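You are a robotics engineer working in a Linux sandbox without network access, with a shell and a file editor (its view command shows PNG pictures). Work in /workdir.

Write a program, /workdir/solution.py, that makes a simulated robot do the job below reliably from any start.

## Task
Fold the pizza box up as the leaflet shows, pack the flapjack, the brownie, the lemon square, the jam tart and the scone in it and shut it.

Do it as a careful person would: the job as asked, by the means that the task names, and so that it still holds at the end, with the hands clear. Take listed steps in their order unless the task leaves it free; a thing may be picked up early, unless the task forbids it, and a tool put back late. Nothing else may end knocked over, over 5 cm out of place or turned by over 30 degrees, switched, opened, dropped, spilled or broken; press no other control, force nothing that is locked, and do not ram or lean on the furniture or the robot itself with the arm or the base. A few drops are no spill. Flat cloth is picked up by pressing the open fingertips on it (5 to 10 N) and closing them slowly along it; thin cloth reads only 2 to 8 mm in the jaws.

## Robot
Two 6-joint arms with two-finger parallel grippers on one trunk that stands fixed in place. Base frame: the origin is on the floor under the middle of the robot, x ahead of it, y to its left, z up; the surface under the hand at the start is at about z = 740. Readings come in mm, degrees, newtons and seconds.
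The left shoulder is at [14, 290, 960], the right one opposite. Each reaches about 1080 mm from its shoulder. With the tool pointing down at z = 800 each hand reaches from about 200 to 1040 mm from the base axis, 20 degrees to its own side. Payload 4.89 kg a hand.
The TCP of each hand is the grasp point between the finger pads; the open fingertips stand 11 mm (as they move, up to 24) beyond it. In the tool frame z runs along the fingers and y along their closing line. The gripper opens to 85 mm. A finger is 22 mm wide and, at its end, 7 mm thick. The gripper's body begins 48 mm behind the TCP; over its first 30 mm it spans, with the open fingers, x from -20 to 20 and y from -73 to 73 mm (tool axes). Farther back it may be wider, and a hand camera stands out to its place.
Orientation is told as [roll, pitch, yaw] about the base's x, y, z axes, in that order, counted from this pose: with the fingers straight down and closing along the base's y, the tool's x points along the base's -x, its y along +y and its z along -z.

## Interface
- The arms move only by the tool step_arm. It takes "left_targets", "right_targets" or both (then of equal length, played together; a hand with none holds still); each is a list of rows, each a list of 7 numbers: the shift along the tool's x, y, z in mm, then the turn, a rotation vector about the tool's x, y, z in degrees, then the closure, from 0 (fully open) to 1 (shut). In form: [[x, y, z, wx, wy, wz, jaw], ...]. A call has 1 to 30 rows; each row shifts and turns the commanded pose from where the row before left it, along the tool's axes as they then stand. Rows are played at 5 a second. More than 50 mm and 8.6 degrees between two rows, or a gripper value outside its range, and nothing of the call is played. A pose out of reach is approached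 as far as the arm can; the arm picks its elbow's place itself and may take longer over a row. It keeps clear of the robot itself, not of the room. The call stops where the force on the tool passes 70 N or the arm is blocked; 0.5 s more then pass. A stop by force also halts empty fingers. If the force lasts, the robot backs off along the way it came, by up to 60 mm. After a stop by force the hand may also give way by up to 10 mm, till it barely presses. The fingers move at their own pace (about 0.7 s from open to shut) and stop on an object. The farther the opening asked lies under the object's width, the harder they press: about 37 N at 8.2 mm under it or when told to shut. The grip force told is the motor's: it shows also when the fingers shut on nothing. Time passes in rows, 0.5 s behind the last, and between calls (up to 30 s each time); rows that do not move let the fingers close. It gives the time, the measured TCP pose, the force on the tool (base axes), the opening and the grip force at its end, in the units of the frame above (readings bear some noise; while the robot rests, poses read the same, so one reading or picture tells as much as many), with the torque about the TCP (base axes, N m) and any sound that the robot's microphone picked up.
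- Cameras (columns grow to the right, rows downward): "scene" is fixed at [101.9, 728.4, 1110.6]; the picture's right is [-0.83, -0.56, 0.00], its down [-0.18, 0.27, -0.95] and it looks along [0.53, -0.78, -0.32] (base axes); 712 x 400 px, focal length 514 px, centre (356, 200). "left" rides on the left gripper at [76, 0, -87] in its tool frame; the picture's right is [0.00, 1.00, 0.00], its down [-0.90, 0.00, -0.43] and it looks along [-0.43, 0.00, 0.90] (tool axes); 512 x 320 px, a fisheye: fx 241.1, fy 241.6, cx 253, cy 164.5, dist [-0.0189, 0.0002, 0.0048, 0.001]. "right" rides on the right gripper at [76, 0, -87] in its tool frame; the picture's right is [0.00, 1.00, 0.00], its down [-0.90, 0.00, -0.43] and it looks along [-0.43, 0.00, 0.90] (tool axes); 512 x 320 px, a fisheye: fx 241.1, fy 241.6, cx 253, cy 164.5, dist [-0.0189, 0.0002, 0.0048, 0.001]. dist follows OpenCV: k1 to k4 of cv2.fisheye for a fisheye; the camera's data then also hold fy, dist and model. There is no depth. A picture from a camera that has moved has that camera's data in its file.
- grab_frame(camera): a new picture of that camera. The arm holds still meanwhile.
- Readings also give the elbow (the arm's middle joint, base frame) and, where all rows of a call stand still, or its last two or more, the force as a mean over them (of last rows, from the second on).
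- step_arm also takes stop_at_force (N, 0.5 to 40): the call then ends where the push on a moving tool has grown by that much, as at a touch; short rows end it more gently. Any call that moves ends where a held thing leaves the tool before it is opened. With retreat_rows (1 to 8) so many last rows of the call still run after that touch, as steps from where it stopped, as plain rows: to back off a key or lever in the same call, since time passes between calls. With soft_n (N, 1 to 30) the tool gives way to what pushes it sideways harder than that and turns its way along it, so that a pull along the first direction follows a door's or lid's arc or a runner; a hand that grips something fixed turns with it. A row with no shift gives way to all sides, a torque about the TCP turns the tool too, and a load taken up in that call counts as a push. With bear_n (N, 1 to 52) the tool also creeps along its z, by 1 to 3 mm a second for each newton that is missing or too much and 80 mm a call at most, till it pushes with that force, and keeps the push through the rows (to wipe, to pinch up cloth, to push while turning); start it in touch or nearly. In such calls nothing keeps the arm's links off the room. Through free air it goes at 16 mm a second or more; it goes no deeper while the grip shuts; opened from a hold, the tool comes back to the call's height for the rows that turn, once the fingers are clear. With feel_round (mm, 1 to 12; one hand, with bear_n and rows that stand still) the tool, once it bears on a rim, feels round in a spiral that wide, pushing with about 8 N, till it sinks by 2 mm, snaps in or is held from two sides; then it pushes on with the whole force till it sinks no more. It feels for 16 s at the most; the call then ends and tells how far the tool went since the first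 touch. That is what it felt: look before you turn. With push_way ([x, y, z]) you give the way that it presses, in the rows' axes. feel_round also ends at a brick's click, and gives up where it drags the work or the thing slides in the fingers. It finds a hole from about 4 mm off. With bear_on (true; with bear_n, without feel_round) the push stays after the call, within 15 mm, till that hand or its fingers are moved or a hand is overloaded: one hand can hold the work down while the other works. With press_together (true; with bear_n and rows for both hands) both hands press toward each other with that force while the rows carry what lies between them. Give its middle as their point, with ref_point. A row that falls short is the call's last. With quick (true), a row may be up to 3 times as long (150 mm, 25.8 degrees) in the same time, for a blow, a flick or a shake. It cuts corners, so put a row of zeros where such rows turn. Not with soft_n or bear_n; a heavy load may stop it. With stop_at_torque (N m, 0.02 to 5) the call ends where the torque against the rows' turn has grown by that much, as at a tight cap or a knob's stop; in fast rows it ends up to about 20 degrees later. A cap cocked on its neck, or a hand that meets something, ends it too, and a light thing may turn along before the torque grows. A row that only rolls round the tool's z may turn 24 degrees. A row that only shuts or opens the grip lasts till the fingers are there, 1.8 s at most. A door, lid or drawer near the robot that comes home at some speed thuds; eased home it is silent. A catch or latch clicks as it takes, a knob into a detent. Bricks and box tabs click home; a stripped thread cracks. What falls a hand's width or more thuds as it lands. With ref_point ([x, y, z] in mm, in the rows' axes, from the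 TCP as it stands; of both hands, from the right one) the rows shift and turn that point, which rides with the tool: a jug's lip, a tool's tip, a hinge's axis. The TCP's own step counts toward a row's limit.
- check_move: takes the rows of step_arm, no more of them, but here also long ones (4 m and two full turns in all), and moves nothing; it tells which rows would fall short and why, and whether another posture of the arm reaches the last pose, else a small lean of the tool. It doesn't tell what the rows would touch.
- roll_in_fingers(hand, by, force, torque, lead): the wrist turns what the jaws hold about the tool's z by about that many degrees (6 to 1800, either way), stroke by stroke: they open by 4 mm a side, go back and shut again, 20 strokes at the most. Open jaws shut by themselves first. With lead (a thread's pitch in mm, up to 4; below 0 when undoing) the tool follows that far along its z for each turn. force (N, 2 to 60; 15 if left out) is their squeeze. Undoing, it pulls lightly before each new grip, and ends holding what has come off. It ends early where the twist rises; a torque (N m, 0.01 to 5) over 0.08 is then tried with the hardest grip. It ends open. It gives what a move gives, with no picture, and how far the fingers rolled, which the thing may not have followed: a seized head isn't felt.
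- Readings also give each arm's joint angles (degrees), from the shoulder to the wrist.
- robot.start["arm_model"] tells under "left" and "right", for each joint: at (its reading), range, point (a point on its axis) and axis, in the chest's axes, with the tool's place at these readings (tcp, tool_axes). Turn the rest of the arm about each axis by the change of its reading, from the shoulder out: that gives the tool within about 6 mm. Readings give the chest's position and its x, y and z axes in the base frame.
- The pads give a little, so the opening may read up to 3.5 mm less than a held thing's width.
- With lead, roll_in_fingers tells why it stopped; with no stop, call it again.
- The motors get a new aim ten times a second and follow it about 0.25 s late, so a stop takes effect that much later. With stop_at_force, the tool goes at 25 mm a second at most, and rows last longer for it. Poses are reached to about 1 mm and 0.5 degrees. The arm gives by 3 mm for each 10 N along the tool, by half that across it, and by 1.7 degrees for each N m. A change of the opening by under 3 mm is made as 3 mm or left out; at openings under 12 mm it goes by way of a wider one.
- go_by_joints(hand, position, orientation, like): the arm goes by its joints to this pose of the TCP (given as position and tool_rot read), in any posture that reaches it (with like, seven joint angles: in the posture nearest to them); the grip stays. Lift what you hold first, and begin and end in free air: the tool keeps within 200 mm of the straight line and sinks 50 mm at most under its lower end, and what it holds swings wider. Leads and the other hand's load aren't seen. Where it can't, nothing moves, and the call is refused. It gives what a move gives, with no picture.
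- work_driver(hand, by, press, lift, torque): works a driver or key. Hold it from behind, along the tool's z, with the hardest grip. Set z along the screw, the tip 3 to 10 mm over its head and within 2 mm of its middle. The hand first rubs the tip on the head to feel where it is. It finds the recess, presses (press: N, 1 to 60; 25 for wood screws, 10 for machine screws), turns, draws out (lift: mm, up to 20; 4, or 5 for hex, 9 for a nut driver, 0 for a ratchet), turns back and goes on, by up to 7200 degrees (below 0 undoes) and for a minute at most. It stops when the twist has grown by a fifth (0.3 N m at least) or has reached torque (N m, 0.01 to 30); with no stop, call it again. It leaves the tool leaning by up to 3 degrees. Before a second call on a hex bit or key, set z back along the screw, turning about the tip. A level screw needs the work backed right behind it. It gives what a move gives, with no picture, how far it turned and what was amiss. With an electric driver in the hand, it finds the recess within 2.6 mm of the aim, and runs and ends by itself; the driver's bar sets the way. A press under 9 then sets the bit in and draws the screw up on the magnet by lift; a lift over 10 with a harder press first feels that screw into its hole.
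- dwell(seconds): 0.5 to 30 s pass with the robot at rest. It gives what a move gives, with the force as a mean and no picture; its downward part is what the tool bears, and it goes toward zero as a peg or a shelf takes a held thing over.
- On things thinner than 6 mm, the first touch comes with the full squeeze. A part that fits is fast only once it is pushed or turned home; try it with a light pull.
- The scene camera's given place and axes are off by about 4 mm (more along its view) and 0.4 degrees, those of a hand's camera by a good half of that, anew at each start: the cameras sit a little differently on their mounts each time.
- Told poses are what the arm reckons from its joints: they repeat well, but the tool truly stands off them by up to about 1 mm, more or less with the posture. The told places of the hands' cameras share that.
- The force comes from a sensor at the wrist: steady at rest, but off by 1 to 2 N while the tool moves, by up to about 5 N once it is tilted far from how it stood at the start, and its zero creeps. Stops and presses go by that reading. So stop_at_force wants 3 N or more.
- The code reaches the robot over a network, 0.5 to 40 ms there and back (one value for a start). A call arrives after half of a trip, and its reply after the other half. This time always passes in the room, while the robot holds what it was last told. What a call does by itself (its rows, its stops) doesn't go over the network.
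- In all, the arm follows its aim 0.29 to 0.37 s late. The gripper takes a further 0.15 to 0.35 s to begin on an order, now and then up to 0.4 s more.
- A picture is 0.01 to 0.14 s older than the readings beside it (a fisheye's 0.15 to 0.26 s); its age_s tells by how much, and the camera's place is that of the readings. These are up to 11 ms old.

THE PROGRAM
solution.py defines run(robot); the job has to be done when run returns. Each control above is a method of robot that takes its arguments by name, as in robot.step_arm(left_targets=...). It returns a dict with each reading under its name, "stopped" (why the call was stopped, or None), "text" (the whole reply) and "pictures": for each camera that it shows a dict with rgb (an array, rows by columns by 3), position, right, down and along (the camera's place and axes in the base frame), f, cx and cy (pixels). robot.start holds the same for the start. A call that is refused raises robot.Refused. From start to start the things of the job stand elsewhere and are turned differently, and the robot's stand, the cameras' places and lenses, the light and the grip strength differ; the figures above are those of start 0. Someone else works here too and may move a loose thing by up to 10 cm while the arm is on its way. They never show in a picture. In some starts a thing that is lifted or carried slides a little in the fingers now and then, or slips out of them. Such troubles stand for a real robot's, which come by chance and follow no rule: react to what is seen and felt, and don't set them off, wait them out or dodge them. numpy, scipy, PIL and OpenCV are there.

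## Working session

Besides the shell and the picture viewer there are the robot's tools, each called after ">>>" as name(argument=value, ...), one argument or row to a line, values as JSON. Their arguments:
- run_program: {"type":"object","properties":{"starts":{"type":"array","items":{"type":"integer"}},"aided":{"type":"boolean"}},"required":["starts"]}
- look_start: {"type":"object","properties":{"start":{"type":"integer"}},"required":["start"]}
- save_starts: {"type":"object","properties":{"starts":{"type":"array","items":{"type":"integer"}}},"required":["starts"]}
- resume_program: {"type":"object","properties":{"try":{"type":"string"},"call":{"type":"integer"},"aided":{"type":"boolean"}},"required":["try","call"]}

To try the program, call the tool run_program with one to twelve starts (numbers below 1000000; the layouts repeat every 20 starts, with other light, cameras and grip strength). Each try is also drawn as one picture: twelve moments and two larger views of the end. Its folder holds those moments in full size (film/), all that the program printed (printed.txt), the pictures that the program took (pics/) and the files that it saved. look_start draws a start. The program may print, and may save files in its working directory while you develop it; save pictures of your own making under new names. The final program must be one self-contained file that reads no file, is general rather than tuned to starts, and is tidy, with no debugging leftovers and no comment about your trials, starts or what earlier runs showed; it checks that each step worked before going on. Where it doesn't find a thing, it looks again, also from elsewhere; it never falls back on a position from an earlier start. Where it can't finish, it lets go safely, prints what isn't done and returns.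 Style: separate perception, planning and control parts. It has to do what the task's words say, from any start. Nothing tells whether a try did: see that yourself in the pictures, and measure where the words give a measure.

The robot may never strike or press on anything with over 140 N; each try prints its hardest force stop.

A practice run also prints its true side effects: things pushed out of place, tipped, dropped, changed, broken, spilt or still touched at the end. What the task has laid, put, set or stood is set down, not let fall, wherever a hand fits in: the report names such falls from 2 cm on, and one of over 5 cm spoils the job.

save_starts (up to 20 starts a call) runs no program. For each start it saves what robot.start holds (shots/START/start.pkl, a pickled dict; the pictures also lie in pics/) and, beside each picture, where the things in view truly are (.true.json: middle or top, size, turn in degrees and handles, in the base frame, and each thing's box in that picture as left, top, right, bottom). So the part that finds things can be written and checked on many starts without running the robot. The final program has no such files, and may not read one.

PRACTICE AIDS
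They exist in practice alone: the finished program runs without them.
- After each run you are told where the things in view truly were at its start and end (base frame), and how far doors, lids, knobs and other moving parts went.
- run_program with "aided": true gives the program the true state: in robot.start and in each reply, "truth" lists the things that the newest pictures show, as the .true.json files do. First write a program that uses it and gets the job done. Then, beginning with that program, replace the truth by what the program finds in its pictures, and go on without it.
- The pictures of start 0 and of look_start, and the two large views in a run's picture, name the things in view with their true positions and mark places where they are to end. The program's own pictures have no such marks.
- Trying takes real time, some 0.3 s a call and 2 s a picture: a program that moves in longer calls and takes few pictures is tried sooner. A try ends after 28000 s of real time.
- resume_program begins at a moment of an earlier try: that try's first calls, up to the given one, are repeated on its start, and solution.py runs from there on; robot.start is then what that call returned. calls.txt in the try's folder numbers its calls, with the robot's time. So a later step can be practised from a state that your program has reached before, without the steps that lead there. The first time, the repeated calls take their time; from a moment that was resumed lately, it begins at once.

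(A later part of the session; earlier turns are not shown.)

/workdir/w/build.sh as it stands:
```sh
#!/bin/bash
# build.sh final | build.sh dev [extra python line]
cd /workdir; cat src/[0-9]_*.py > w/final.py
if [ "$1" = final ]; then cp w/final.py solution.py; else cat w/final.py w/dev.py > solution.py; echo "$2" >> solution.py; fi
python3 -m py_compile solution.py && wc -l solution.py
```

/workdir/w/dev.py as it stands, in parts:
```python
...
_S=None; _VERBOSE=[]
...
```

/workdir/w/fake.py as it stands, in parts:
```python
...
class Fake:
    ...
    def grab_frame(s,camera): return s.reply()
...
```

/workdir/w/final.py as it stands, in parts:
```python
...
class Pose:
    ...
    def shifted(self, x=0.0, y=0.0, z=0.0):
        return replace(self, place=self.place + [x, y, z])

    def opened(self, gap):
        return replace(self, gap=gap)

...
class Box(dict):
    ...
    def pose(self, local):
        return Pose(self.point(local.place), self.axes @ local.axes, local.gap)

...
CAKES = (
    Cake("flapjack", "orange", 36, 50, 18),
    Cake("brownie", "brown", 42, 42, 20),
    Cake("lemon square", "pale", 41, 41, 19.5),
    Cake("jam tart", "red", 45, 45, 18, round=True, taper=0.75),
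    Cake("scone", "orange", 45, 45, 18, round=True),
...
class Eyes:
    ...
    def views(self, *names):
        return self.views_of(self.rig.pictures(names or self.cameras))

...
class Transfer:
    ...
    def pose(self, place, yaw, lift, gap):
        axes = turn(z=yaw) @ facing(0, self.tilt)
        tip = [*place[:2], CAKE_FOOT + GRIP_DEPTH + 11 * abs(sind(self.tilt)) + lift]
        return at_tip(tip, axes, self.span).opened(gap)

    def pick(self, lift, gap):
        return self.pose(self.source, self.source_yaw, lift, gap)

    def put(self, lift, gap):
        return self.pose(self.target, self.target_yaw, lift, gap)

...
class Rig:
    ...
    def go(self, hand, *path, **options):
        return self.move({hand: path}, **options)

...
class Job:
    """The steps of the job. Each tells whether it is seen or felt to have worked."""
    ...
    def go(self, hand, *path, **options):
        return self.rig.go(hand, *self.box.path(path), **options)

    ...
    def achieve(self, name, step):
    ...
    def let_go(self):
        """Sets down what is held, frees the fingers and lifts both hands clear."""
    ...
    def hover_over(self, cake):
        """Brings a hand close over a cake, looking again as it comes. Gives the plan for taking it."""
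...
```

>>> run_program(
  starts=[106,104],
  aided=true,
)

```text
start 106: the program ran to its end; ended at 423 s after 239 calls; force stops 0; side effects: bake lemon square broken; picture: runs/075_start106/film.png
truly, at the start (base frame, mm): pizza box middle [495.0, 300.0, 741.0], turned -180.0 degrees; flapjack middle [578.0, -310.0, 753.0], turned -178.0 degrees; pizza box inside top [495.0, 298.0, 743.0], turned -180.0 degrees; brownie middle [517.0, -274.0, 754.0], turned -172.0 degrees; lemon square middle [558.0, -216.0, 754.0], turned -166.0 degrees; jam tart middle [497.0, -180.0, 753.0], turned -160.0 degrees; scone middle [537.0, -122.0, 754.0], turned -154.0 degrees; cake tray middle [532.0, -222.0, 746.0], turned 12.0 degrees; pizza box left back ear middle [605.0, 185.0, 741.0], turned to 0.0 degrees (shut 90.0, open 0.0); pizza box back wall middle [495.0, 184.0, 741.0], turned to -0.0 degrees (shut 90.0, open 0.0); box leaflet middle [805.0, 187.0, 873.0], turned -95.0 degrees; pizza box left lid wing middle [596.0, 70.0, 741.0], turned to 0.0 degrees (shut 90.0, open 0.0); pizza box left side middle [606.0, 300.0, 741.0], turned to 0.0 degrees (shut 90.0, open 0.0); pizza box lid middle [495.0, 74.0, 741.0], turned to 0.0 degrees (shut 90.0, open 0.0); pizza box right back ear middle [384.0, 185.0, 741.0], turned to 0.0 degrees (shut 90.0, open 0.0); pizza box right lid wing middle [394.0, 70.0, 741.0], turned to 0.0 degrees (shut 90.0, open 0.0)
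truly, at the end (base frame, mm): pizza box middle [495.0, 300.0, 741.0], turned -180.0 degrees; flapjack middle [577.0, -309.0, 753.0], turned -178.0 degrees; pizza box inside top [495.0, 298.0, 743.0], turned -180.0 degrees; brownie middle [516.0, -273.0, 754.0], turned -173.0 degrees; lemon square middle [557.0, -214.0, 754.0], turned -166.0 degrees; jam tart middle [497.0, -179.0, 753.0], turned -157.0 degrees; scone middle [537.0, -119.0, 754.0], turned -153.0 degrees; pizza box lid flap middle [495.0, -32.0, 741.0], turned to 0.0 degrees (shut 90.0, open 0.0); cake tray middle [532.0, -221.0, 746.0], turned 12.0 degrees; pizza box lid middle [495.0, 74.0, 741.0], turned to 0.0 degrees (shut 90.0, open 0.0); pizza box left lid wing middle [596.0, 70.0, 741.0], turned to 0.0 degrees (shut 90.0, open 0.0); pizza box right lid wing middle [394.0, 70.0, 741.0], turned to 0.0 degrees (shut 90.0, open 0.0); pizza box inner wall middle [495.0, 470.0, 741.0], turned to 0.0 degrees (shut 90.0, open 0.0); pizza box wall top middle [495.0, 443.0, 741.0], turned to -0.0 degrees (shut 90.0, open 0.0); pizza box front wall middle [495.0, 416.0, 741.0], turned to -0.0 degrees (shut 90.0, open 0.0); pizza box left front ear middle [605.0, 417.0, 741.0], turned to -0.0 degrees (shut 90.0, open 0.0)
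truly, parts that move: pizza box left back ear turns from 90 (shut) to 0 (open) degrees: 0 at the start, 0 to 0 on the way, 0 at the end; pizza box back wall turns from 90 (shut) to 0 (open) degrees: -0 at the start, -0 to -0 on the way, -0 at the end; pizza box left lid wing turns from 90 (shut) to 0 (open) degrees: 0 at the start, 0 to 0 on the way, 0 at the end; pizza box left side turns from 90 (shut) to 0 (open) degrees: 0 at the start, 0 to 0 on the way, 0 at the end; pizza box lid turns from 90 (shut) to 0 (open) degrees: 0 at the start, 0 to 0 on the way, 0 at the end; pizza box right back ear turns from 90 (shut) to 0 (open) degrees: 0 at the start, 0 to 0 on the way, 0 at the end; pizza box right lid wing turns from 90 (shut) to 0 (open) degrees: 0 at the start, 0 to 0 on the way, 0 at the end; pizza box front wall turns from 90 (shut) to 0 (open) degrees: -0 at the start, -0 to -0 on the way, -0 at the end
== find [0, 0.65 
 scone 5.5
  g39.9/2.2 [-0. -8.]   g39.9/2.9 [ 0.1 -8.3]   g39.9/2.3 [ 0.  -3.7] 3  g39.9/2.1 [-0.3 -3.4] 3  g39.9/1.8 [-0.4 -3.2] 3  g39.9/2.0 [ 0.2 -4.2] 3  g39.9/1.9 [ 0.2 -2.4]  0.68 
 flapjack 3.5
  g32.7/2.9 [-0.  -5.4]   g32.7/2.6 [-0. -5.]   g32.7/2.0 [-0.3 -1.8]   g32.7/2.6 [0.1 2.8]   g32.7/1.6 [-0.1  2.7]   g32.7/2.3 [-0.   6.6]   g32.7/2.4 [-0.7  5.9]    NOTE 91 row 5 (right hand): left; 
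 0.77 
 brownie 5
  g38.0/3.2 [-0.4 -7.3]   g38.0/2.7 [-1.  -7.9]   g38.0/3.2 [-0.2 -7.1]   g38.0/2.5 [-0.8 -7.5]   g38.0/2.8 [-0.1 -7.3]   g38.0/2.9 [-0.2 -7.1]   g38.0/2.6 [-0.1 -6.7]  0.69    NOTE 145 row 1 (right hand): left; 

 lemon square 5
  g36.3/1.2 [-0.4 -7.5]   g36.3/0.8 [-0.3 -7. ]   g36.3/1.1 [-0.4 -7.3]   g36.3/0.6 [-0.8 -7.4]   g36.3/0.7 [-0.4 -7. ]   g36.3/1.2 [-0.6 -7.2]   g36.3/1.3 [-0.5 -7.7]  0.69    NOTE 182 row 1 (right hand): left; 

 jam tart 5
  g41.2/2.3 [-2.6 -6.5]   g41.2/3.2 [-2.7 -7.1]   g41.2/2.1 [-3.1 -6.4]   g41.2/3.0 [-2.8 -7.1]   g41.2/2.7 [-3.2 -7.1]   g40.9/2.4 [-3.3 -6.2] 1  g40.9/2.9 [-3.3 -6.8] 1 0.66 
 scone 5.5
  g39.9/3.2 [-1.1 -7.8]   g39.9/2.6 [-1.1 -8. ]   g39.9/1.7 [-1.  -3.1]   g39.9/2.8 [-1.  -2.3]   g39.6/1.3 [-1.3  3.7] 1  g39.6/1.5 [-1.2  3.1] 1  g39.6/1.4 [-1.2  3.8] 1END 239 422s X=495 Y=300 Y=0 FW=-0 WT=-0 IW=0 BW=-0 L=0 F=0 FS=0 FFE=-0 FBE=0 FWg=0 NS=0 NFE=-0 NBE=0 NWg=0
  cakes [  82. -609.   13.] [  21. -573.   14.] [  62. -514.   14.] [   2. -479.   13.] [  42. -419.   14.]

start 104: the program ran to its end; ended at 464 s after 294 calls; force stops 0; side effects: bake scone was dropped, not set down; scone was let fall 25 cm into its place; picture: runs/075_start104/film.png
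truly, at the start (base frame, mm): pizza box middle [395.0, 150.0, 741.0], turned -180.0 degrees; flapjack middle [579.0, -479.0, 753.0], turned -179.0 degrees; pizza box inside top [395.0, 148.0, 743.0], turned -180.0 degrees; brownie middle [519.0, -442.0, 754.0], turned -173.0 degrees; lemon square middle [560.0, -385.0, 754.0], turned -167.0 degrees; jam tart middle [500.0, -348.0, 753.0], turned -161.0 degrees; scone middle [542.0, -291.0, 754.0], turned -155.0 degrees; box leaflet middle [681.0, 69.0, 873.0], turned -90.0 degrees; cake tray middle [535.0, -390.0, 746.0], turned 11.0 degrees; pizza box left back ear middle [505.0, 35.0, 741.0], turned to 0.0 degrees (shut 90.0, open 0.0); pizza box left lid wing middle [496.0, -80.0, 741.0], turned to 0.0 degrees (shut 90.0, open 0.0); pizza box left side middle [506.0, 150.0, 741.0], turned to 0.0 degrees (shut 90.0, open 0.0); pizza box back wall middle [395.0, 34.0, 741.0], turned to -0.0 degrees (shut 90.0, open 0.0); pizza box lid middle [395.0, -76.0, 741.0], turned to 0.0 degrees (shut 90.0, open 0.0); pizza box lid flap middle [395.0, -182.0, 741.0], turned to 0.0 degrees (shut 90.0, open 0.0); pizza box left front ear middle [505.0, 267.0, 741.0], turned to -0.0 degrees (shut 90.0, open 0.0)
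truly, at the end (base frame, mm): pizza box middle [395.0, 150.0, 741.0], turned 180.0 degrees; flapjack middle [581.0, -479.0, 753.0], turned -179.0 degrees; pizza box inside top [395.0, 148.0, 743.0], turned 180.0 degrees; brownie middle [518.0, -441.0, 754.0], turned -172.0 degrees; lemon square middle [559.0, -383.0, 754.0], turned -167.0 degrees; jam tart middle [500.0, -346.0, 753.0], turned -161.0 degrees; scone middle [352.0, 128.0, 753.0], turned -158.0 degrees; pizza box right side middle [284.0, 150.0, 742.0], turned to 0.0 degrees (shut 90.0, open 0.0); pizza box back wall middle [395.0, 34.0, 741.0], turned to -0.0 degrees (shut 90.0, open 0.0); pizza box right back ear middle [285.0, 35.0, 742.0], turned to 0.0 degrees (shut 90.0, open 0.0); pizza box front wall middle [395.0, 266.0, 742.0], turned to 0.0 degrees (shut 90.0, open 0.0); pizza box right front ear middle [284.0, 268.0, 742.0], turned to 0.0 degrees (shut 90.0, open 0.0); pizza box left side middle [506.0, 150.0, 742.0], turned to 0.0 degrees (shut 90.0, open 0.0); pizza box wall top middle [395.0, 293.0, 742.0], turned to -0.0 degrees (shut 90.0, open 0.0); pizza box left back ear middle [505.0, 35.0, 742.0], turned to 0.0 degrees (shut 90.0, open 0.0); pizza box inner wall middle [395.0, 320.0, 742.0], turned to -0.0 degrees (shut 90.0, open 0.0)
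truly, parts that move: pizza box left back ear turns from 90 (shut) to 0 (open) degrees: 0 at the start, 0 to 0 on the way, 0 at the end; pizza box left lid wing turns from 90 (shut) to 0 (open) degrees: 0 at the start, 0 to 0 on the way, 0 at the end; pizza box left side turns from 90 (shut) to 0 (open) degrees: 0 at the start, 0 to 0 on the way, 0 at the end; pizza box back wall turns from 90 (shut) to 0 (open) degrees: -0 at the start, -0 to -0 on the way, -0 at the end; pizza box lid turns from 90 (shut) to 0 (open) degrees: 0 at the start, 0 to 0 on the way, -0 at the end; pizza box lid flap turns from 90 (shut) to 0 (open) degrees: 0 at the start, 0 to 0 on the way, 0 at the end; pizza box left front ear turns from 90 (shut) to 0 (open) degrees: -0 at the start, -0 to -0 on the way, -0 at the end; pizza box front wall turns from 90 (shut) to 0 (open) degrees: -0 at the start, -0 to -0 on the way, 0 at the end
== find [0, 0.64 
 scone 5.5
  g40.0/3.3 [ 0.9 -7.2]   g40.5/2.7 [ 1.3 -7. ]   g40.5/2.5 [ 1.  -7.3]   g40.5/2.8 [ 0.8 -7.7]   g40.5/2.4 [ 1.  -7.6]    NOTE 55 heard: thud row 17 (right hand): left; 
  C 57 scone r14 None
TROUBLE what was held has slipped out
  C 59 scone r14 None
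 0.67 
 flapjack 3.5
  g33.1/1.5 [-0.6 -6.1]   g33.1/2.4 [-0.2 -6.1]   g33.1/2.1 [-0.1 -5.9]   g33.1/2.2 [-1.1 -5.9]   g33.1/2.7 [-0.9 -6.2]   g33.1/2.9 [-0.3 -6.2]   g33.1/2.6 [ 0.  -5.8]  0.75 
 brownie 5
  g38.0/2.6 [ 2.2 -7.1]   g38.0/2.6 [ 2.1 -7.7]   g38.0/3.2 [ 1.8 -7.3]   g38.0/3.1 [ 1.4 -7.7]   g38.0/2.9 [ 1.6 -7.6]   g38.0/2.9 [ 1.4 -7.6]   g38.0/2.8 [ 1.9 -6.6]  0.64    NOTE 163 row 1 (right hand): left; 

 lemon square 5
  g36.1/3.4 [ 1.8 -7.7]   g36.1/3.0 [ 1.7 -7.8]   g36.1/3.3 [ 2.3 -7.6]   g36.1/3.6 [ 2.4 -7. ]   g36.1/3.0 [ 2.3 -3.1] 2  g36.1/2.8 [ 2.5 -3.7] 2  g36.1/2.7 [ 2.2 -2.9] 2 0.69 
 jam tart 5
  g39.6/5.0 [ 0.2 -6.1]   g39.6/4.5 [ 0.1 -7. ]    NOTE 204 row 8 (right hand): left; 
  g39.6/5.4 [ 0.6 -6.1] 1  g39.6/5.0 [ 0.4 -6.3] 1  g39.6/4.2 [-0.2 -6. ] 1  g39.6/5.2 [-0.4 -5.9] 1  g39.6/4.9 [-0.1 -6.4] 1  C 243 brown r240 [-1.5 17.1] 0.65
  C 246 brown r240 [-5.5 19.1] 0.61
 0.55 
 scone 5.5
  g40.5/2.9 [-1.8 -6.2]   g40.5/2.3 [-1.8 -6.1]   g40.5/2.7 [-1.9 -6.4]   g40.5/3.1 [-1.9 -6.4]   g40.5/2.4 [-1.9 -6.5]   g40.5/3.1 [-2.3 -6.4]   g40.5/2.6 [-1.6 -6.3] END 294 464s X=395 Y=150 Y=0 FW=0 WT=-0 IW=-0 BW=-0 L=-0 F=0 FS=0 FFE=-0 FBE=0 FWg=0 NS=0 NFE=0 NBE=0 NWg=0
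  cakes [ 186. -629.   13.] [ 123. -591.   14.] [ 164. -533.   14.] [ 105. -496.   13.] [-43. -22.  13.]
```

```bash
cd /workdir/w; cat > x4.py <<'E'
def _fresh(cams):
    f={}
    for c in cams:
        for t in _S.grab_frame(camera=c).get('truth') or []: f[t['name']]=t
    return f
def _run(self):
    self.achieve('find',self.find_blank); rig=self.rig; cake=CAKES[4]
    for k in range(5):
        self.cakes.pop(cake,None)
        try:
            t=self.hover_over(cake); h=t.hand; g=t.grip
            rig.go(h,t.pick(0,t.wide),step=6); rig.go(h,*[t.pick(0,t.span+4)]*2); rig.go(h,t.pick(0,g)); self.carrying=t
            def show():
                f=_fresh([h]).get(cake.name); p=rig.pose(h); z=f and ((np.array(f['centre'])-p.tip)@p.axes)[2]
                print(' %.1f'%z if f else ' -',end=''); return z or 0
            print('\n',cake.name); show()
            rig.go(h,t.pick(14,g),step=4,still_holds=self.holds_cake); show()
            way=[t.pick(200,g),t.pick(200,g).shifted(y=90),t.pick(100,g).shifted(y=90),t.pick(200,g).shifted(y=90),t.pick(200,g)]
            z=0
            for i in range(14):
                rig.go(h,*way,*way,still_holds=self.holds_cake); z=show()
                if z>-3: break
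            rig.go(h,t.pick(30,g));rig.go(h,t.pick(0,g),step=8,stop_at_force=3); self.carrying=None; a=rig.aim[h]; rig.go(h,*[a.opened(t.wide)]*3,t.pick(70,t.wide))
        except Trouble as e:
            print('TROUBLE',e); self.let_go(); break
    self.cakes.pop(cake,None); t=self.hover_over(cake); h=t.hand; g=t.grip; print('at',t.source)
    rig.go(h,t.pick(0,t.wide),step=6); rig.go(h,*[t.pick(0,t.span+4)]*2); rig.go(h,t.pick(0,g))
    rig.go(h,t.pick(15,g),t.put(15,g),t.put(3,g),t.put(-1,g),*[t.put(-1,t.wide)]*3,t.put(100,t.wide)); self.eyes.views()
Job.run=_run
E
./build.sh dev "$(cat x4.py)"; ls ../runs/075_start104/pics | sed -n '20,30p'
```

```text
1757 solution.py
012_scene.png
013_left.json
013_left.png
014_right.json
014_right.png
018_scene.json
018_scene.png
019_left.json
019_left.png
020_right.json
020_right.png
```

>>> run_program(
  starts=[106],
  aided=true,
)

```text
start 106: the program ran to its end; ended at 198 s after 134 calls; force stops 0; side effects: none; picture: runs/076_start106/film.png
truly, at the start (base frame, mm): pizza box middle [495.0, 300.0, 741.0], turned -180.0 degrees; flapjack middle [578.0, -310.0, 753.0], turned -178.0 degrees; pizza box inside top [495.0, 298.0, 743.0], turned -180.0 degrees; brownie middle [517.0, -274.0, 754.0], turned -172.0 degrees; lemon square middle [558.0, -216.0, 754.0], turned -166.0 degrees; jam tart middle [497.0, -180.0, 753.0], turned -160.0 degrees; scone middle [537.0, -122.0, 754.0], turned -154.0 degrees; cake tray middle [532.0, -222.0, 746.0], turned 12.0 degrees; pizza box left back ear middle [605.0, 185.0, 741.0], turned to 0.0 degrees (shut 90.0, open 0.0); pizza box back wall middle [495.0, 184.0, 741.0], turned to -0.0 degrees (shut 90.0, open 0.0); box leaflet middle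 [805.0, 187.0, 873.0], turned -95.0 degrees; pizza box left lid wing middle [596.0, 70.0, 741.0], turned to 0.0 degrees (shut 90.0, open 0.0); pizza box left side middle [606.0, 300.0, 741.0], turned to 0.0 degrees (shut 90.0, open 0.0); pizza box lid middle [495.0, 74.0, 741.0], turned to 0.0 degrees (shut 90.0, open 0.0); pizza box right back ear middle [384.0, 185.0, 741.0], turned to 0.0 degrees (shut 90.0, open 0.0); pizza box right lid wing middle [394.0, 70.0, 741.0], turned to 0.0 degrees (shut 90.0, open 0.0)
truly, at the end (base frame, mm): pizza box middle [495.0, 300.0, 741.0], turned -180.0 degrees; flapjack middle [578.0, -310.0, 753.0], turned -178.0 degrees; pizza box inside top [495.0, 298.0, 743.0], turned -180.0 degrees; brownie middle [517.0, -274.0, 754.0], turned -172.0 degrees; lemon square middle [558.0, -216.0, 754.0], turned -166.0 degrees; jam tart middle [497.0, -180.0, 753.0], turned -160.0 degrees; scone middle [450.0, 266.0, 753.0], turned -151.0 degrees; pizza box right side middle [384.0, 300.0, 742.0], turned to 0.0 degrees (shut 90.0, open 0.0); pizza box back wall middle [495.0, 184.0, 742.0], turned to 0.0 degrees (shut 90.0, open 0.0); pizza box right back ear middle [385.0, 185.0, 742.0], turned to 0.0 degrees (shut 90.0, open 0.0); pizza box front wall middle [495.0, 416.0, 742.0], turned to 0.0 degrees (shut 90.0, open 0.0); pizza box left side middle [606.0, 300.0, 742.0], turned to 0.0 degrees (shut 90.0, open 0.0); pizza box right front ear middle [384.0, 417.0, 742.0], turned to -0.0 degrees (shut 90.0, open 0.0); pizza box left back ear middle [606.0, 185.0, 742.0], turned to 0.0 degrees (shut 90.0, open 0.0); pizza box wall top middle [495.0, 443.0, 742.0], turned to -0.0 degrees (shut 90.0, open 0.0); pizza box lid middle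 [495.0, 74.0, 742.0], turned to -0.0 degrees (shut 90.0, open 0.0)
truly, parts that move: pizza box left back ear turns from 90 (shut) to 0 (open) degrees: 0 at the start, 0 to 0 on the way, 0 at the end; pizza box back wall turns from 90 (shut) to 0 (open) degrees: -0 at the start, -0 to -0 on the way, 0 at the end; pizza box left lid wing turns from 90 (shut) to 0 (open) degrees: 0 at the start, 0 to 0 on the way, 0 at the end; pizza box left side turns from 90 (shut) to 0 (open) degrees: 0 at the start, 0 to 0 on the way, 0 at the end; pizza box lid turns from 90 (shut) to 0 (open) degrees: 0 at the start, 0 to 0 on the way, -0 at the end; pizza box right back ear turns from 90 (shut) to 0 (open) degrees: 0 at the start, 0 to 0 on the way, 0 at the end; pizza box right lid wing turns from 90 (shut) to 0 (open) degrees: 0 at the start, 0 to 0 on the way, 0 at the end; pizza box front wall turns from 90 (shut) to 0 (open) degrees: -0 at the start, -0 to -0 on the way, 0 at the end
== find [0, 0.66    NOTE 36 row 1 (right hand): left; 

 scone
 -7.0 -7.5 -6.9 -7.2 -7.3 -7.2 -7.2 -7.4 -6.9 -7.3 -7.4 -7.8 -7.3 -7.0 -7.4 -6.8 0.65 
 scone
 -7.5 -8.2 -8.1 -7.8 -7.8 -7.8 -8.2 -7.7   NOTE 103 heard: thud row 12 (right hand): left; 
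  C 105 scone r14 None
TROUBLE what was held has slipped out
  C 107 scone r14 None
  C 123 scone r20 [-5.2  1.6] 0.63
 0.60 at [579.8 -23.4 761.5]
END 134 198s X=495 Y=300 Y=0 FW=0 WT=-0 IW=-0 BW=0 L=-0 F=-0 FS=0 FFE=0 FBE=0 FWg=0 NS=0 NFE=-0 NBE=0 NWg=0
  cakes [  83. -610.   13.] [  22. -574.   14.] [  63. -516.   14.] [   2. -480.   13.] [-45. -34.  13.]
```

```bash
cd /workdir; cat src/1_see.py
```

```text
# ======================================================================================
# Perception
# ======================================================================================

CARD_OVER_TABLE = 0.4       # by how much the card's colour is usually warmer than the table's
DARK = 45                   # below this green level a pixel's colour tells nothing


@dataclass
class Camera:
    """What is learnt about a camera: its mount's error and how it renders the table."""
    mount: np.ndarray = field(default_factory=lambda: np.zeros(6))
    table_warmth: float = 0.0
    table_greenness: float = 0.0
    card_warmth: float = CARD_OVER_TABLE


def sample(image, pixels):
    """Values of an image at pixel places (any shape by 2); zero outside of it."""
    flat = pixels.reshape(pixels.shape[0], -1, 2).astype(np.float32)
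    values = cv2.remap(image, flat, None, cv2.INTER_LINEAR)
    return values.reshape(pixels.shape[:-1] + image.shape[2:])


def warmth(rgb):
    return np.log((rgb[..., 0] + 2) / (rgb[..., 2] + 2))


def greenness(rgb):
    return np.log((rgb[..., 1] + 2) ** 2 / ((rgb[..., 0] + 2) * (rgb[..., 2] + 2)))


class View:
    """A picture together with the camera that took it."""

    def __init__(self, name, picture, camera):
        self.name, self.camera, self.lens = name, camera, picture
        self.rgb = np.asarray(picture["rgb"], np.float32)
        self.smooth = cv2.GaussianBlur(self.rgb, (0, 0), 1.0)
        self.place = np.asarray(picture["position"], float)
        self.axes = np.column_stack([picture[key] for key in ("right", "down", "along")])
        self.clipped = np.mean(self.rgb.min(-1) > 245) > 0.06

    def above_fingers(self):
        """The part of a hand camera's view that its own fingers leave free."""
        return View(self.name, {**self.lens, "rgb": self.rgb[:205]}, self.camera)

    def project(self, points, mount=None):
        mount = self.camera.mount if mount is None else mount
        x, y, z = np.moveaxis((points - self.place) @ (self.axes @ turn(*mount[3:])) - mount[:3], -1, 0)
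        if self.lens.get("model") == "fisheye":
            radius = np.hypot(x, y) + 1e-9
            angle = np.minimum(np.arctan2(radius, z), 1.7)
            scale = angle * np.polyval([*self.lens["dist"][::-1], 1], angle ** 2) / radius
        else:
            scale = 1 / np.maximum(z, 1.0)
        return np.stack([self.lens["f"] * scale * x + self.lens["cx"],
                         self.lens.get("fy", self.lens["f"]) * scale * y + self.lens["cy"]], -1)

    def cardness(self, rgb):
        """+1 where a colour is the card's, -1 where it is the table's, 0 where neither."""
        known = self.camera
        level = (warmth(rgb) - known.table_warmth) / (known.card_warmth - known.table_warmth)
        is_card = (level > 0.55) & (level < 2.5)
        is_table = (level < 0.4) & (greenness(rgb) > known.table_greenness - 0.13)
        return (rgb[..., 1] > DARK) * (1.0 * is_card - is_table)

    def draw(self, faces, shrink=1):
        """Mask of the picture that flat faces, given by their rims, would cover."""
        mask = np.zeros((self.rgb.shape[0] // shrink, self.rgb.shape[1] // shrink), np.uint8)
        pixels = (self.project(np.concatenate(faces)) + 0.5) / shrink - 0.5
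        corners = np.round(np.clip(pixels, -2000, 2000) * 16).astype(np.int32)
        for rim in np.split(corners, np.cumsum([len(face) for face in faces[:-1]])):
            cv2.fillPoly(mask, [rim], 1, shift=4)
        return mask


def table_grid(x_range, y_range, pitch, z=TABLE):
    x, y = np.meshgrid(np.arange(*x_range, pitch), np.arange(*y_range, pitch), indexing="ij")
    return np.stack([x, y, np.full(x.shape, z)], -1).astype(float)


# ---- the box -------------------------------------------------------------------------

def rim_of(outline, spacing):
    """Points all round an outline, its corners among them, and its direction at each."""
    corners = np.column_stack([outline, np.full(len(outline), CARD / 2)])
    points, ways = [], []
    for start, end in zip(corners, np.roll(corners, -1, 0)):
        length = np.linalg.norm(end - start)
        count = max(1, round(length / spacing))
        points += [start + (end - start) * i / count for i in range(count)]
        ways += [(end - start) / length * (i > 0) for i in range(count)]
    return np.array(points), np.array(ways)


FINE_RIMS = {name: rim_of(panel.outline, 4.0) for name, panel in PANELS.items()}
COARSE_RIMS = {name: rim_of(panel.outline, 30.0) for name, panel in PANELS.items()}


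def faces_of(box, rims=COARSE_RIMS):
    return [rims[name][0] @ axes.T + shift for name, (axes, shift) in box.frames().items()]


def find_blank(views):
    """Where the flat blank lies on the table, roughly, or None if it doesn't show."""
    pitch, radius = 5.0, 58
    grid = table_grid((0, 1100), (-700, 800), pitch)
    within_reach = (np.abs(grid[..., 0] - 520) < 220) & (np.abs(grid[..., 1]) < 500)
    evidence = np.zeros(grid.shape[:2], np.float32)
    for view in views:
        rgb = sample(view.smooth, view.project(grid))
        lit = within_reach & (rgb[..., 1] > DARK)
        if lit.any():
            view.camera.table_warmth = np.percentile(warmth(rgb[lit]), 15)
            view.camera.card_warmth = view.camera.table_warmth + CARD_OVER_TABLE
            evidence += view.cardness(rgb)
    flat = Box.fromkeys(PLACEMENT + CREASES, 0.0)
    middle = np.array([0.0, -80.0, 0.0])
    best_score, best = 0.35, None
    for yaw in range(-180, 180, 4):
        box = flat.but({"yaw": yaw})
        shape = np.zeros((2 * radius + 1,) * 2, np.uint8)
        for face in faces_of(box):
            corners = (face - box.point(middle))[:, 1::-1] / pitch + radius
            cv2.fillPoly(shape, [np.round(corners * 16).astype(np.int32)], 1, shift=4)
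        pattern = 2.0 * shape - cv2.dilate(shape, np.ones((9, 9), np.uint8))
        scores = cv2.matchTemplate(np.clip(evidence, -1, 1), pattern.astype(np.float32), cv2.TM_CCORR)
        row, column = np.unravel_index(scores.argmax(), scores.shape)
        if scores.max() / np.abs(pattern).sum() > best_score:
            best_score = scores.max() / np.abs(pattern).sum()
            x, y, _ = grid[row + radius, column + radius] - box.axes @ middle
            best = box.but({"x": x, "y": y})
    return best


def learn_colours(views, box):
    """Sets each camera's colours of card and table from the blank and its surroundings."""
    for camera in {id(view.camera): view.camera for view in views}.values():
        card, table = [], []
        for view in (view for view in views if view.camera is camera):
            mask, lit = view.draw(faces_of(box)), view.smooth[..., 1] > DARK
            around = cv2.dilate(mask, np.ones((31, 31))) - cv2.dilate(mask, np.ones((11, 11)))
            card.append(view.smooth[lit & (cv2.erode(mask, np.ones((7, 7))) > 0)])
            table.append(view.smooth[lit & (around > 0)])
        card, table = np.concatenate(card), np.concatenate(table)
        if min(len(card), len(table)) > 300:
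            camera.card_warmth = np.median(warmth(card))
            camera.table_warmth = np.median(warmth(table))
            camera.table_greenness = np.median(greenness(table))


def search_box(views, box, loose):
    """Moves the box, and swings the loose creases, till the model best covers the card."""
    shrink = 2
    evidence = [cv2.resize(view.cardness(view.smooth).astype(np.float32), None, fx=1 / shrink,
                           fy=1 / shrink, interpolation=cv2.INTER_AREA) for view in views]

    def cover(state):
        faces = faces_of(state)
        return sum(float(e[view.draw(faces, shrink) > 0].sum()) for view, e in zip(views, evidence))

    def best_of(states):
        scores = [cover(state) for state in states]
        return states[int(np.argmax(scores))] if max(scores) > scores[0] + 25 else states[0]

    def slide(state):
        for step in (24, 12, 6):
            for _ in range(8):
                moves = [("x", step), ("y", step), ("yaw", step / 3)]
                better = best_of([state] + [state.but({key: state[key] + sign * size})
                                            for key, size in moves for sign in (-1, 1)])
                if better is state:
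                    break
                state = better
        return state

    box = slide(box)
    for name in loose:
        box = best_of([box] + [box.but({name: angle}) for angle in range(0, 121, 10)])
    return slide(box) if loose else box


def match_edges(view, box, reach):
    """Pairs the model's silhouette with the picture's card-to-table edges near it.

    Gives the indices of the rim points, the picture's normals there and how far along
    its normal each point ought to show.
    """
    frames = box.frames()
    points = np.concatenate(faces_of(box, FINE_RIMS))
    ways = np.concatenate([FINE_RIMS[name][1] @ axes.T for name, (axes, _) in frames.items()])
    thick = np.concatenate([np.tile(axes[:, 2], (len(FINE_RIMS[name][0]), 1))
                            for name, (axes, _) in frames.items()])
    pixels = view.project(points)
    tangents = view.project(points + ways) - pixels
    lengths = np.linalg.norm(tangents, axis=1)
    normals = tangents[:, ::-1] * [1, -1] / np.maximum(lengths, 1e-9)[:, None]
    mask = view.draw(faces_of(box))
    normals[sample(mask, pixels + 3 * normals) > 0] *= -1
    bulge = np.abs(np.sum((view.project(points + thick * CARD / 2) - pixels) * normals, 1))
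    probes = pixels[:, None] + np.array([-2.5, 2.5, 5.0])[:, None] * normals[:, None]
    index = np.flatnonzero((lengths > 0.25) & np.all(sample(mask, probes) == [1, 0, 0], 1))
    if not len(index):
        return index, normals[index], np.zeros(0)
    pixels, normals, bulge = pixels[index], normals[index], bulge[index]

    steps = np.arange(-reach - 3, reach + 3.1, 0.5)
    line = pixels[:, None] + (bulge[:, None] + steps)[..., None] * normals[:, None]
    sharp, smooth = sample(view.rgb, line), sample(view.smooth, line)
    inside, outside = smooth[:, :-13], smooth[:, 13:]
    ratio = (inside + outside)[..., 0] / ((inside + outside)[..., 2] + 1e-6)
    before, after = (part[..., 0] - ratio * part[..., 2] for part in (sharp[:, 6:-7], sharp[:, 7:-6]))
    contrast = (warmth(inside) - warmth(outside)) / (view.camera.card_warmth - view.camera.table_warmth)
    is_edge = ((before > 0) & (after <= 0) & (contrast > 0.5)
               & (view.cardness(inside) > 0) & (view.cardness(outside) < 0))
    offsets = np.where(is_edge, steps[6:-7] + 0.5 * before / np.maximum(before - after, 1e-6), np.inf)
    offsets = offsets[np.arange(len(index)), np.abs(offsets).argmin(1)]
    found = np.isfinite(offsets)
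    return index[found], normals[found], (np.sum(pixels * normals, 1) + bulge + offsets)[found]


def fit_box(views, start, expected, spread, calibrate=False):
    """Fits the box to the card's edges in the views, weighed against what is expected.

    `spread` tells how far each value may be off the expected one. With `calibrate` the
    cameras' mounts are fitted too. Gives the box and how far each value may still be off.
    """
    keys, box = list(spread), start
    cameras = list({view.name: view.camera for view in views}.items()) if calibrate else []
    sigmas = [spread[key] for key in keys]
    for name, _ in cameras:
        sigmas += [5, 5, 10, 0.5, 0.5, 0.5] if name == "scene" else [2.5, 2.5, 3.5, 0.3, 0.3, 0.3]
    for reach in (14, 10, 6, 4, 3, 3):
        normal_matrix = np.diag(np.power(sigmas, -2.0))
        drift = [box[key] - expected[key] for key in keys] + [v for _, c in cameras for v in c.mount]
        gradient = -normal_matrix @ drift
        points = np.concatenate(faces_of(box, FINE_RIMS))
        nudged = np.array([np.concatenate(faces_of(box.but({key: box[key] + 0.1}), FINE_RIMS)) for key in keys])
        for view in views:
            index, normals, wanted = match_edges(view, box, reach)
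            shown = np.sum(view.project(points[index]) * normals, -1)
            columns = list(np.sum(view.project(nudged[:, index]) * normals, -1))
            for name, camera in cameras:
                columns += [np.sum(view.project(points[index], camera.mount + nudge) * normals, -1)
                            if name == view.name else shown for nudge in 0.1 * np.eye(6)]
            slopes = (np.array(columns) - shown) / 0.1
            weights = 0.5 / (1 + ((wanted - shown) / (reach / 3)) ** 2) ** 2
            normal_matrix += (slopes * weights) @ slopes.T
            gradient += (slopes * weights) @ (wanted - shown)
        step = np.linalg.solve(normal_matrix, gradient)
        box = box.but({key: box[key] + change for key, change in zip(keys, step)})
        for (_, camera), change in zip(cameras, step[len(keys):].reshape(-1, 6)):
            camera.mount = camera.mount + change
    return box, dict(zip(keys, np.sqrt(np.diag(np.linalg.inv(normal_matrix)))))
```

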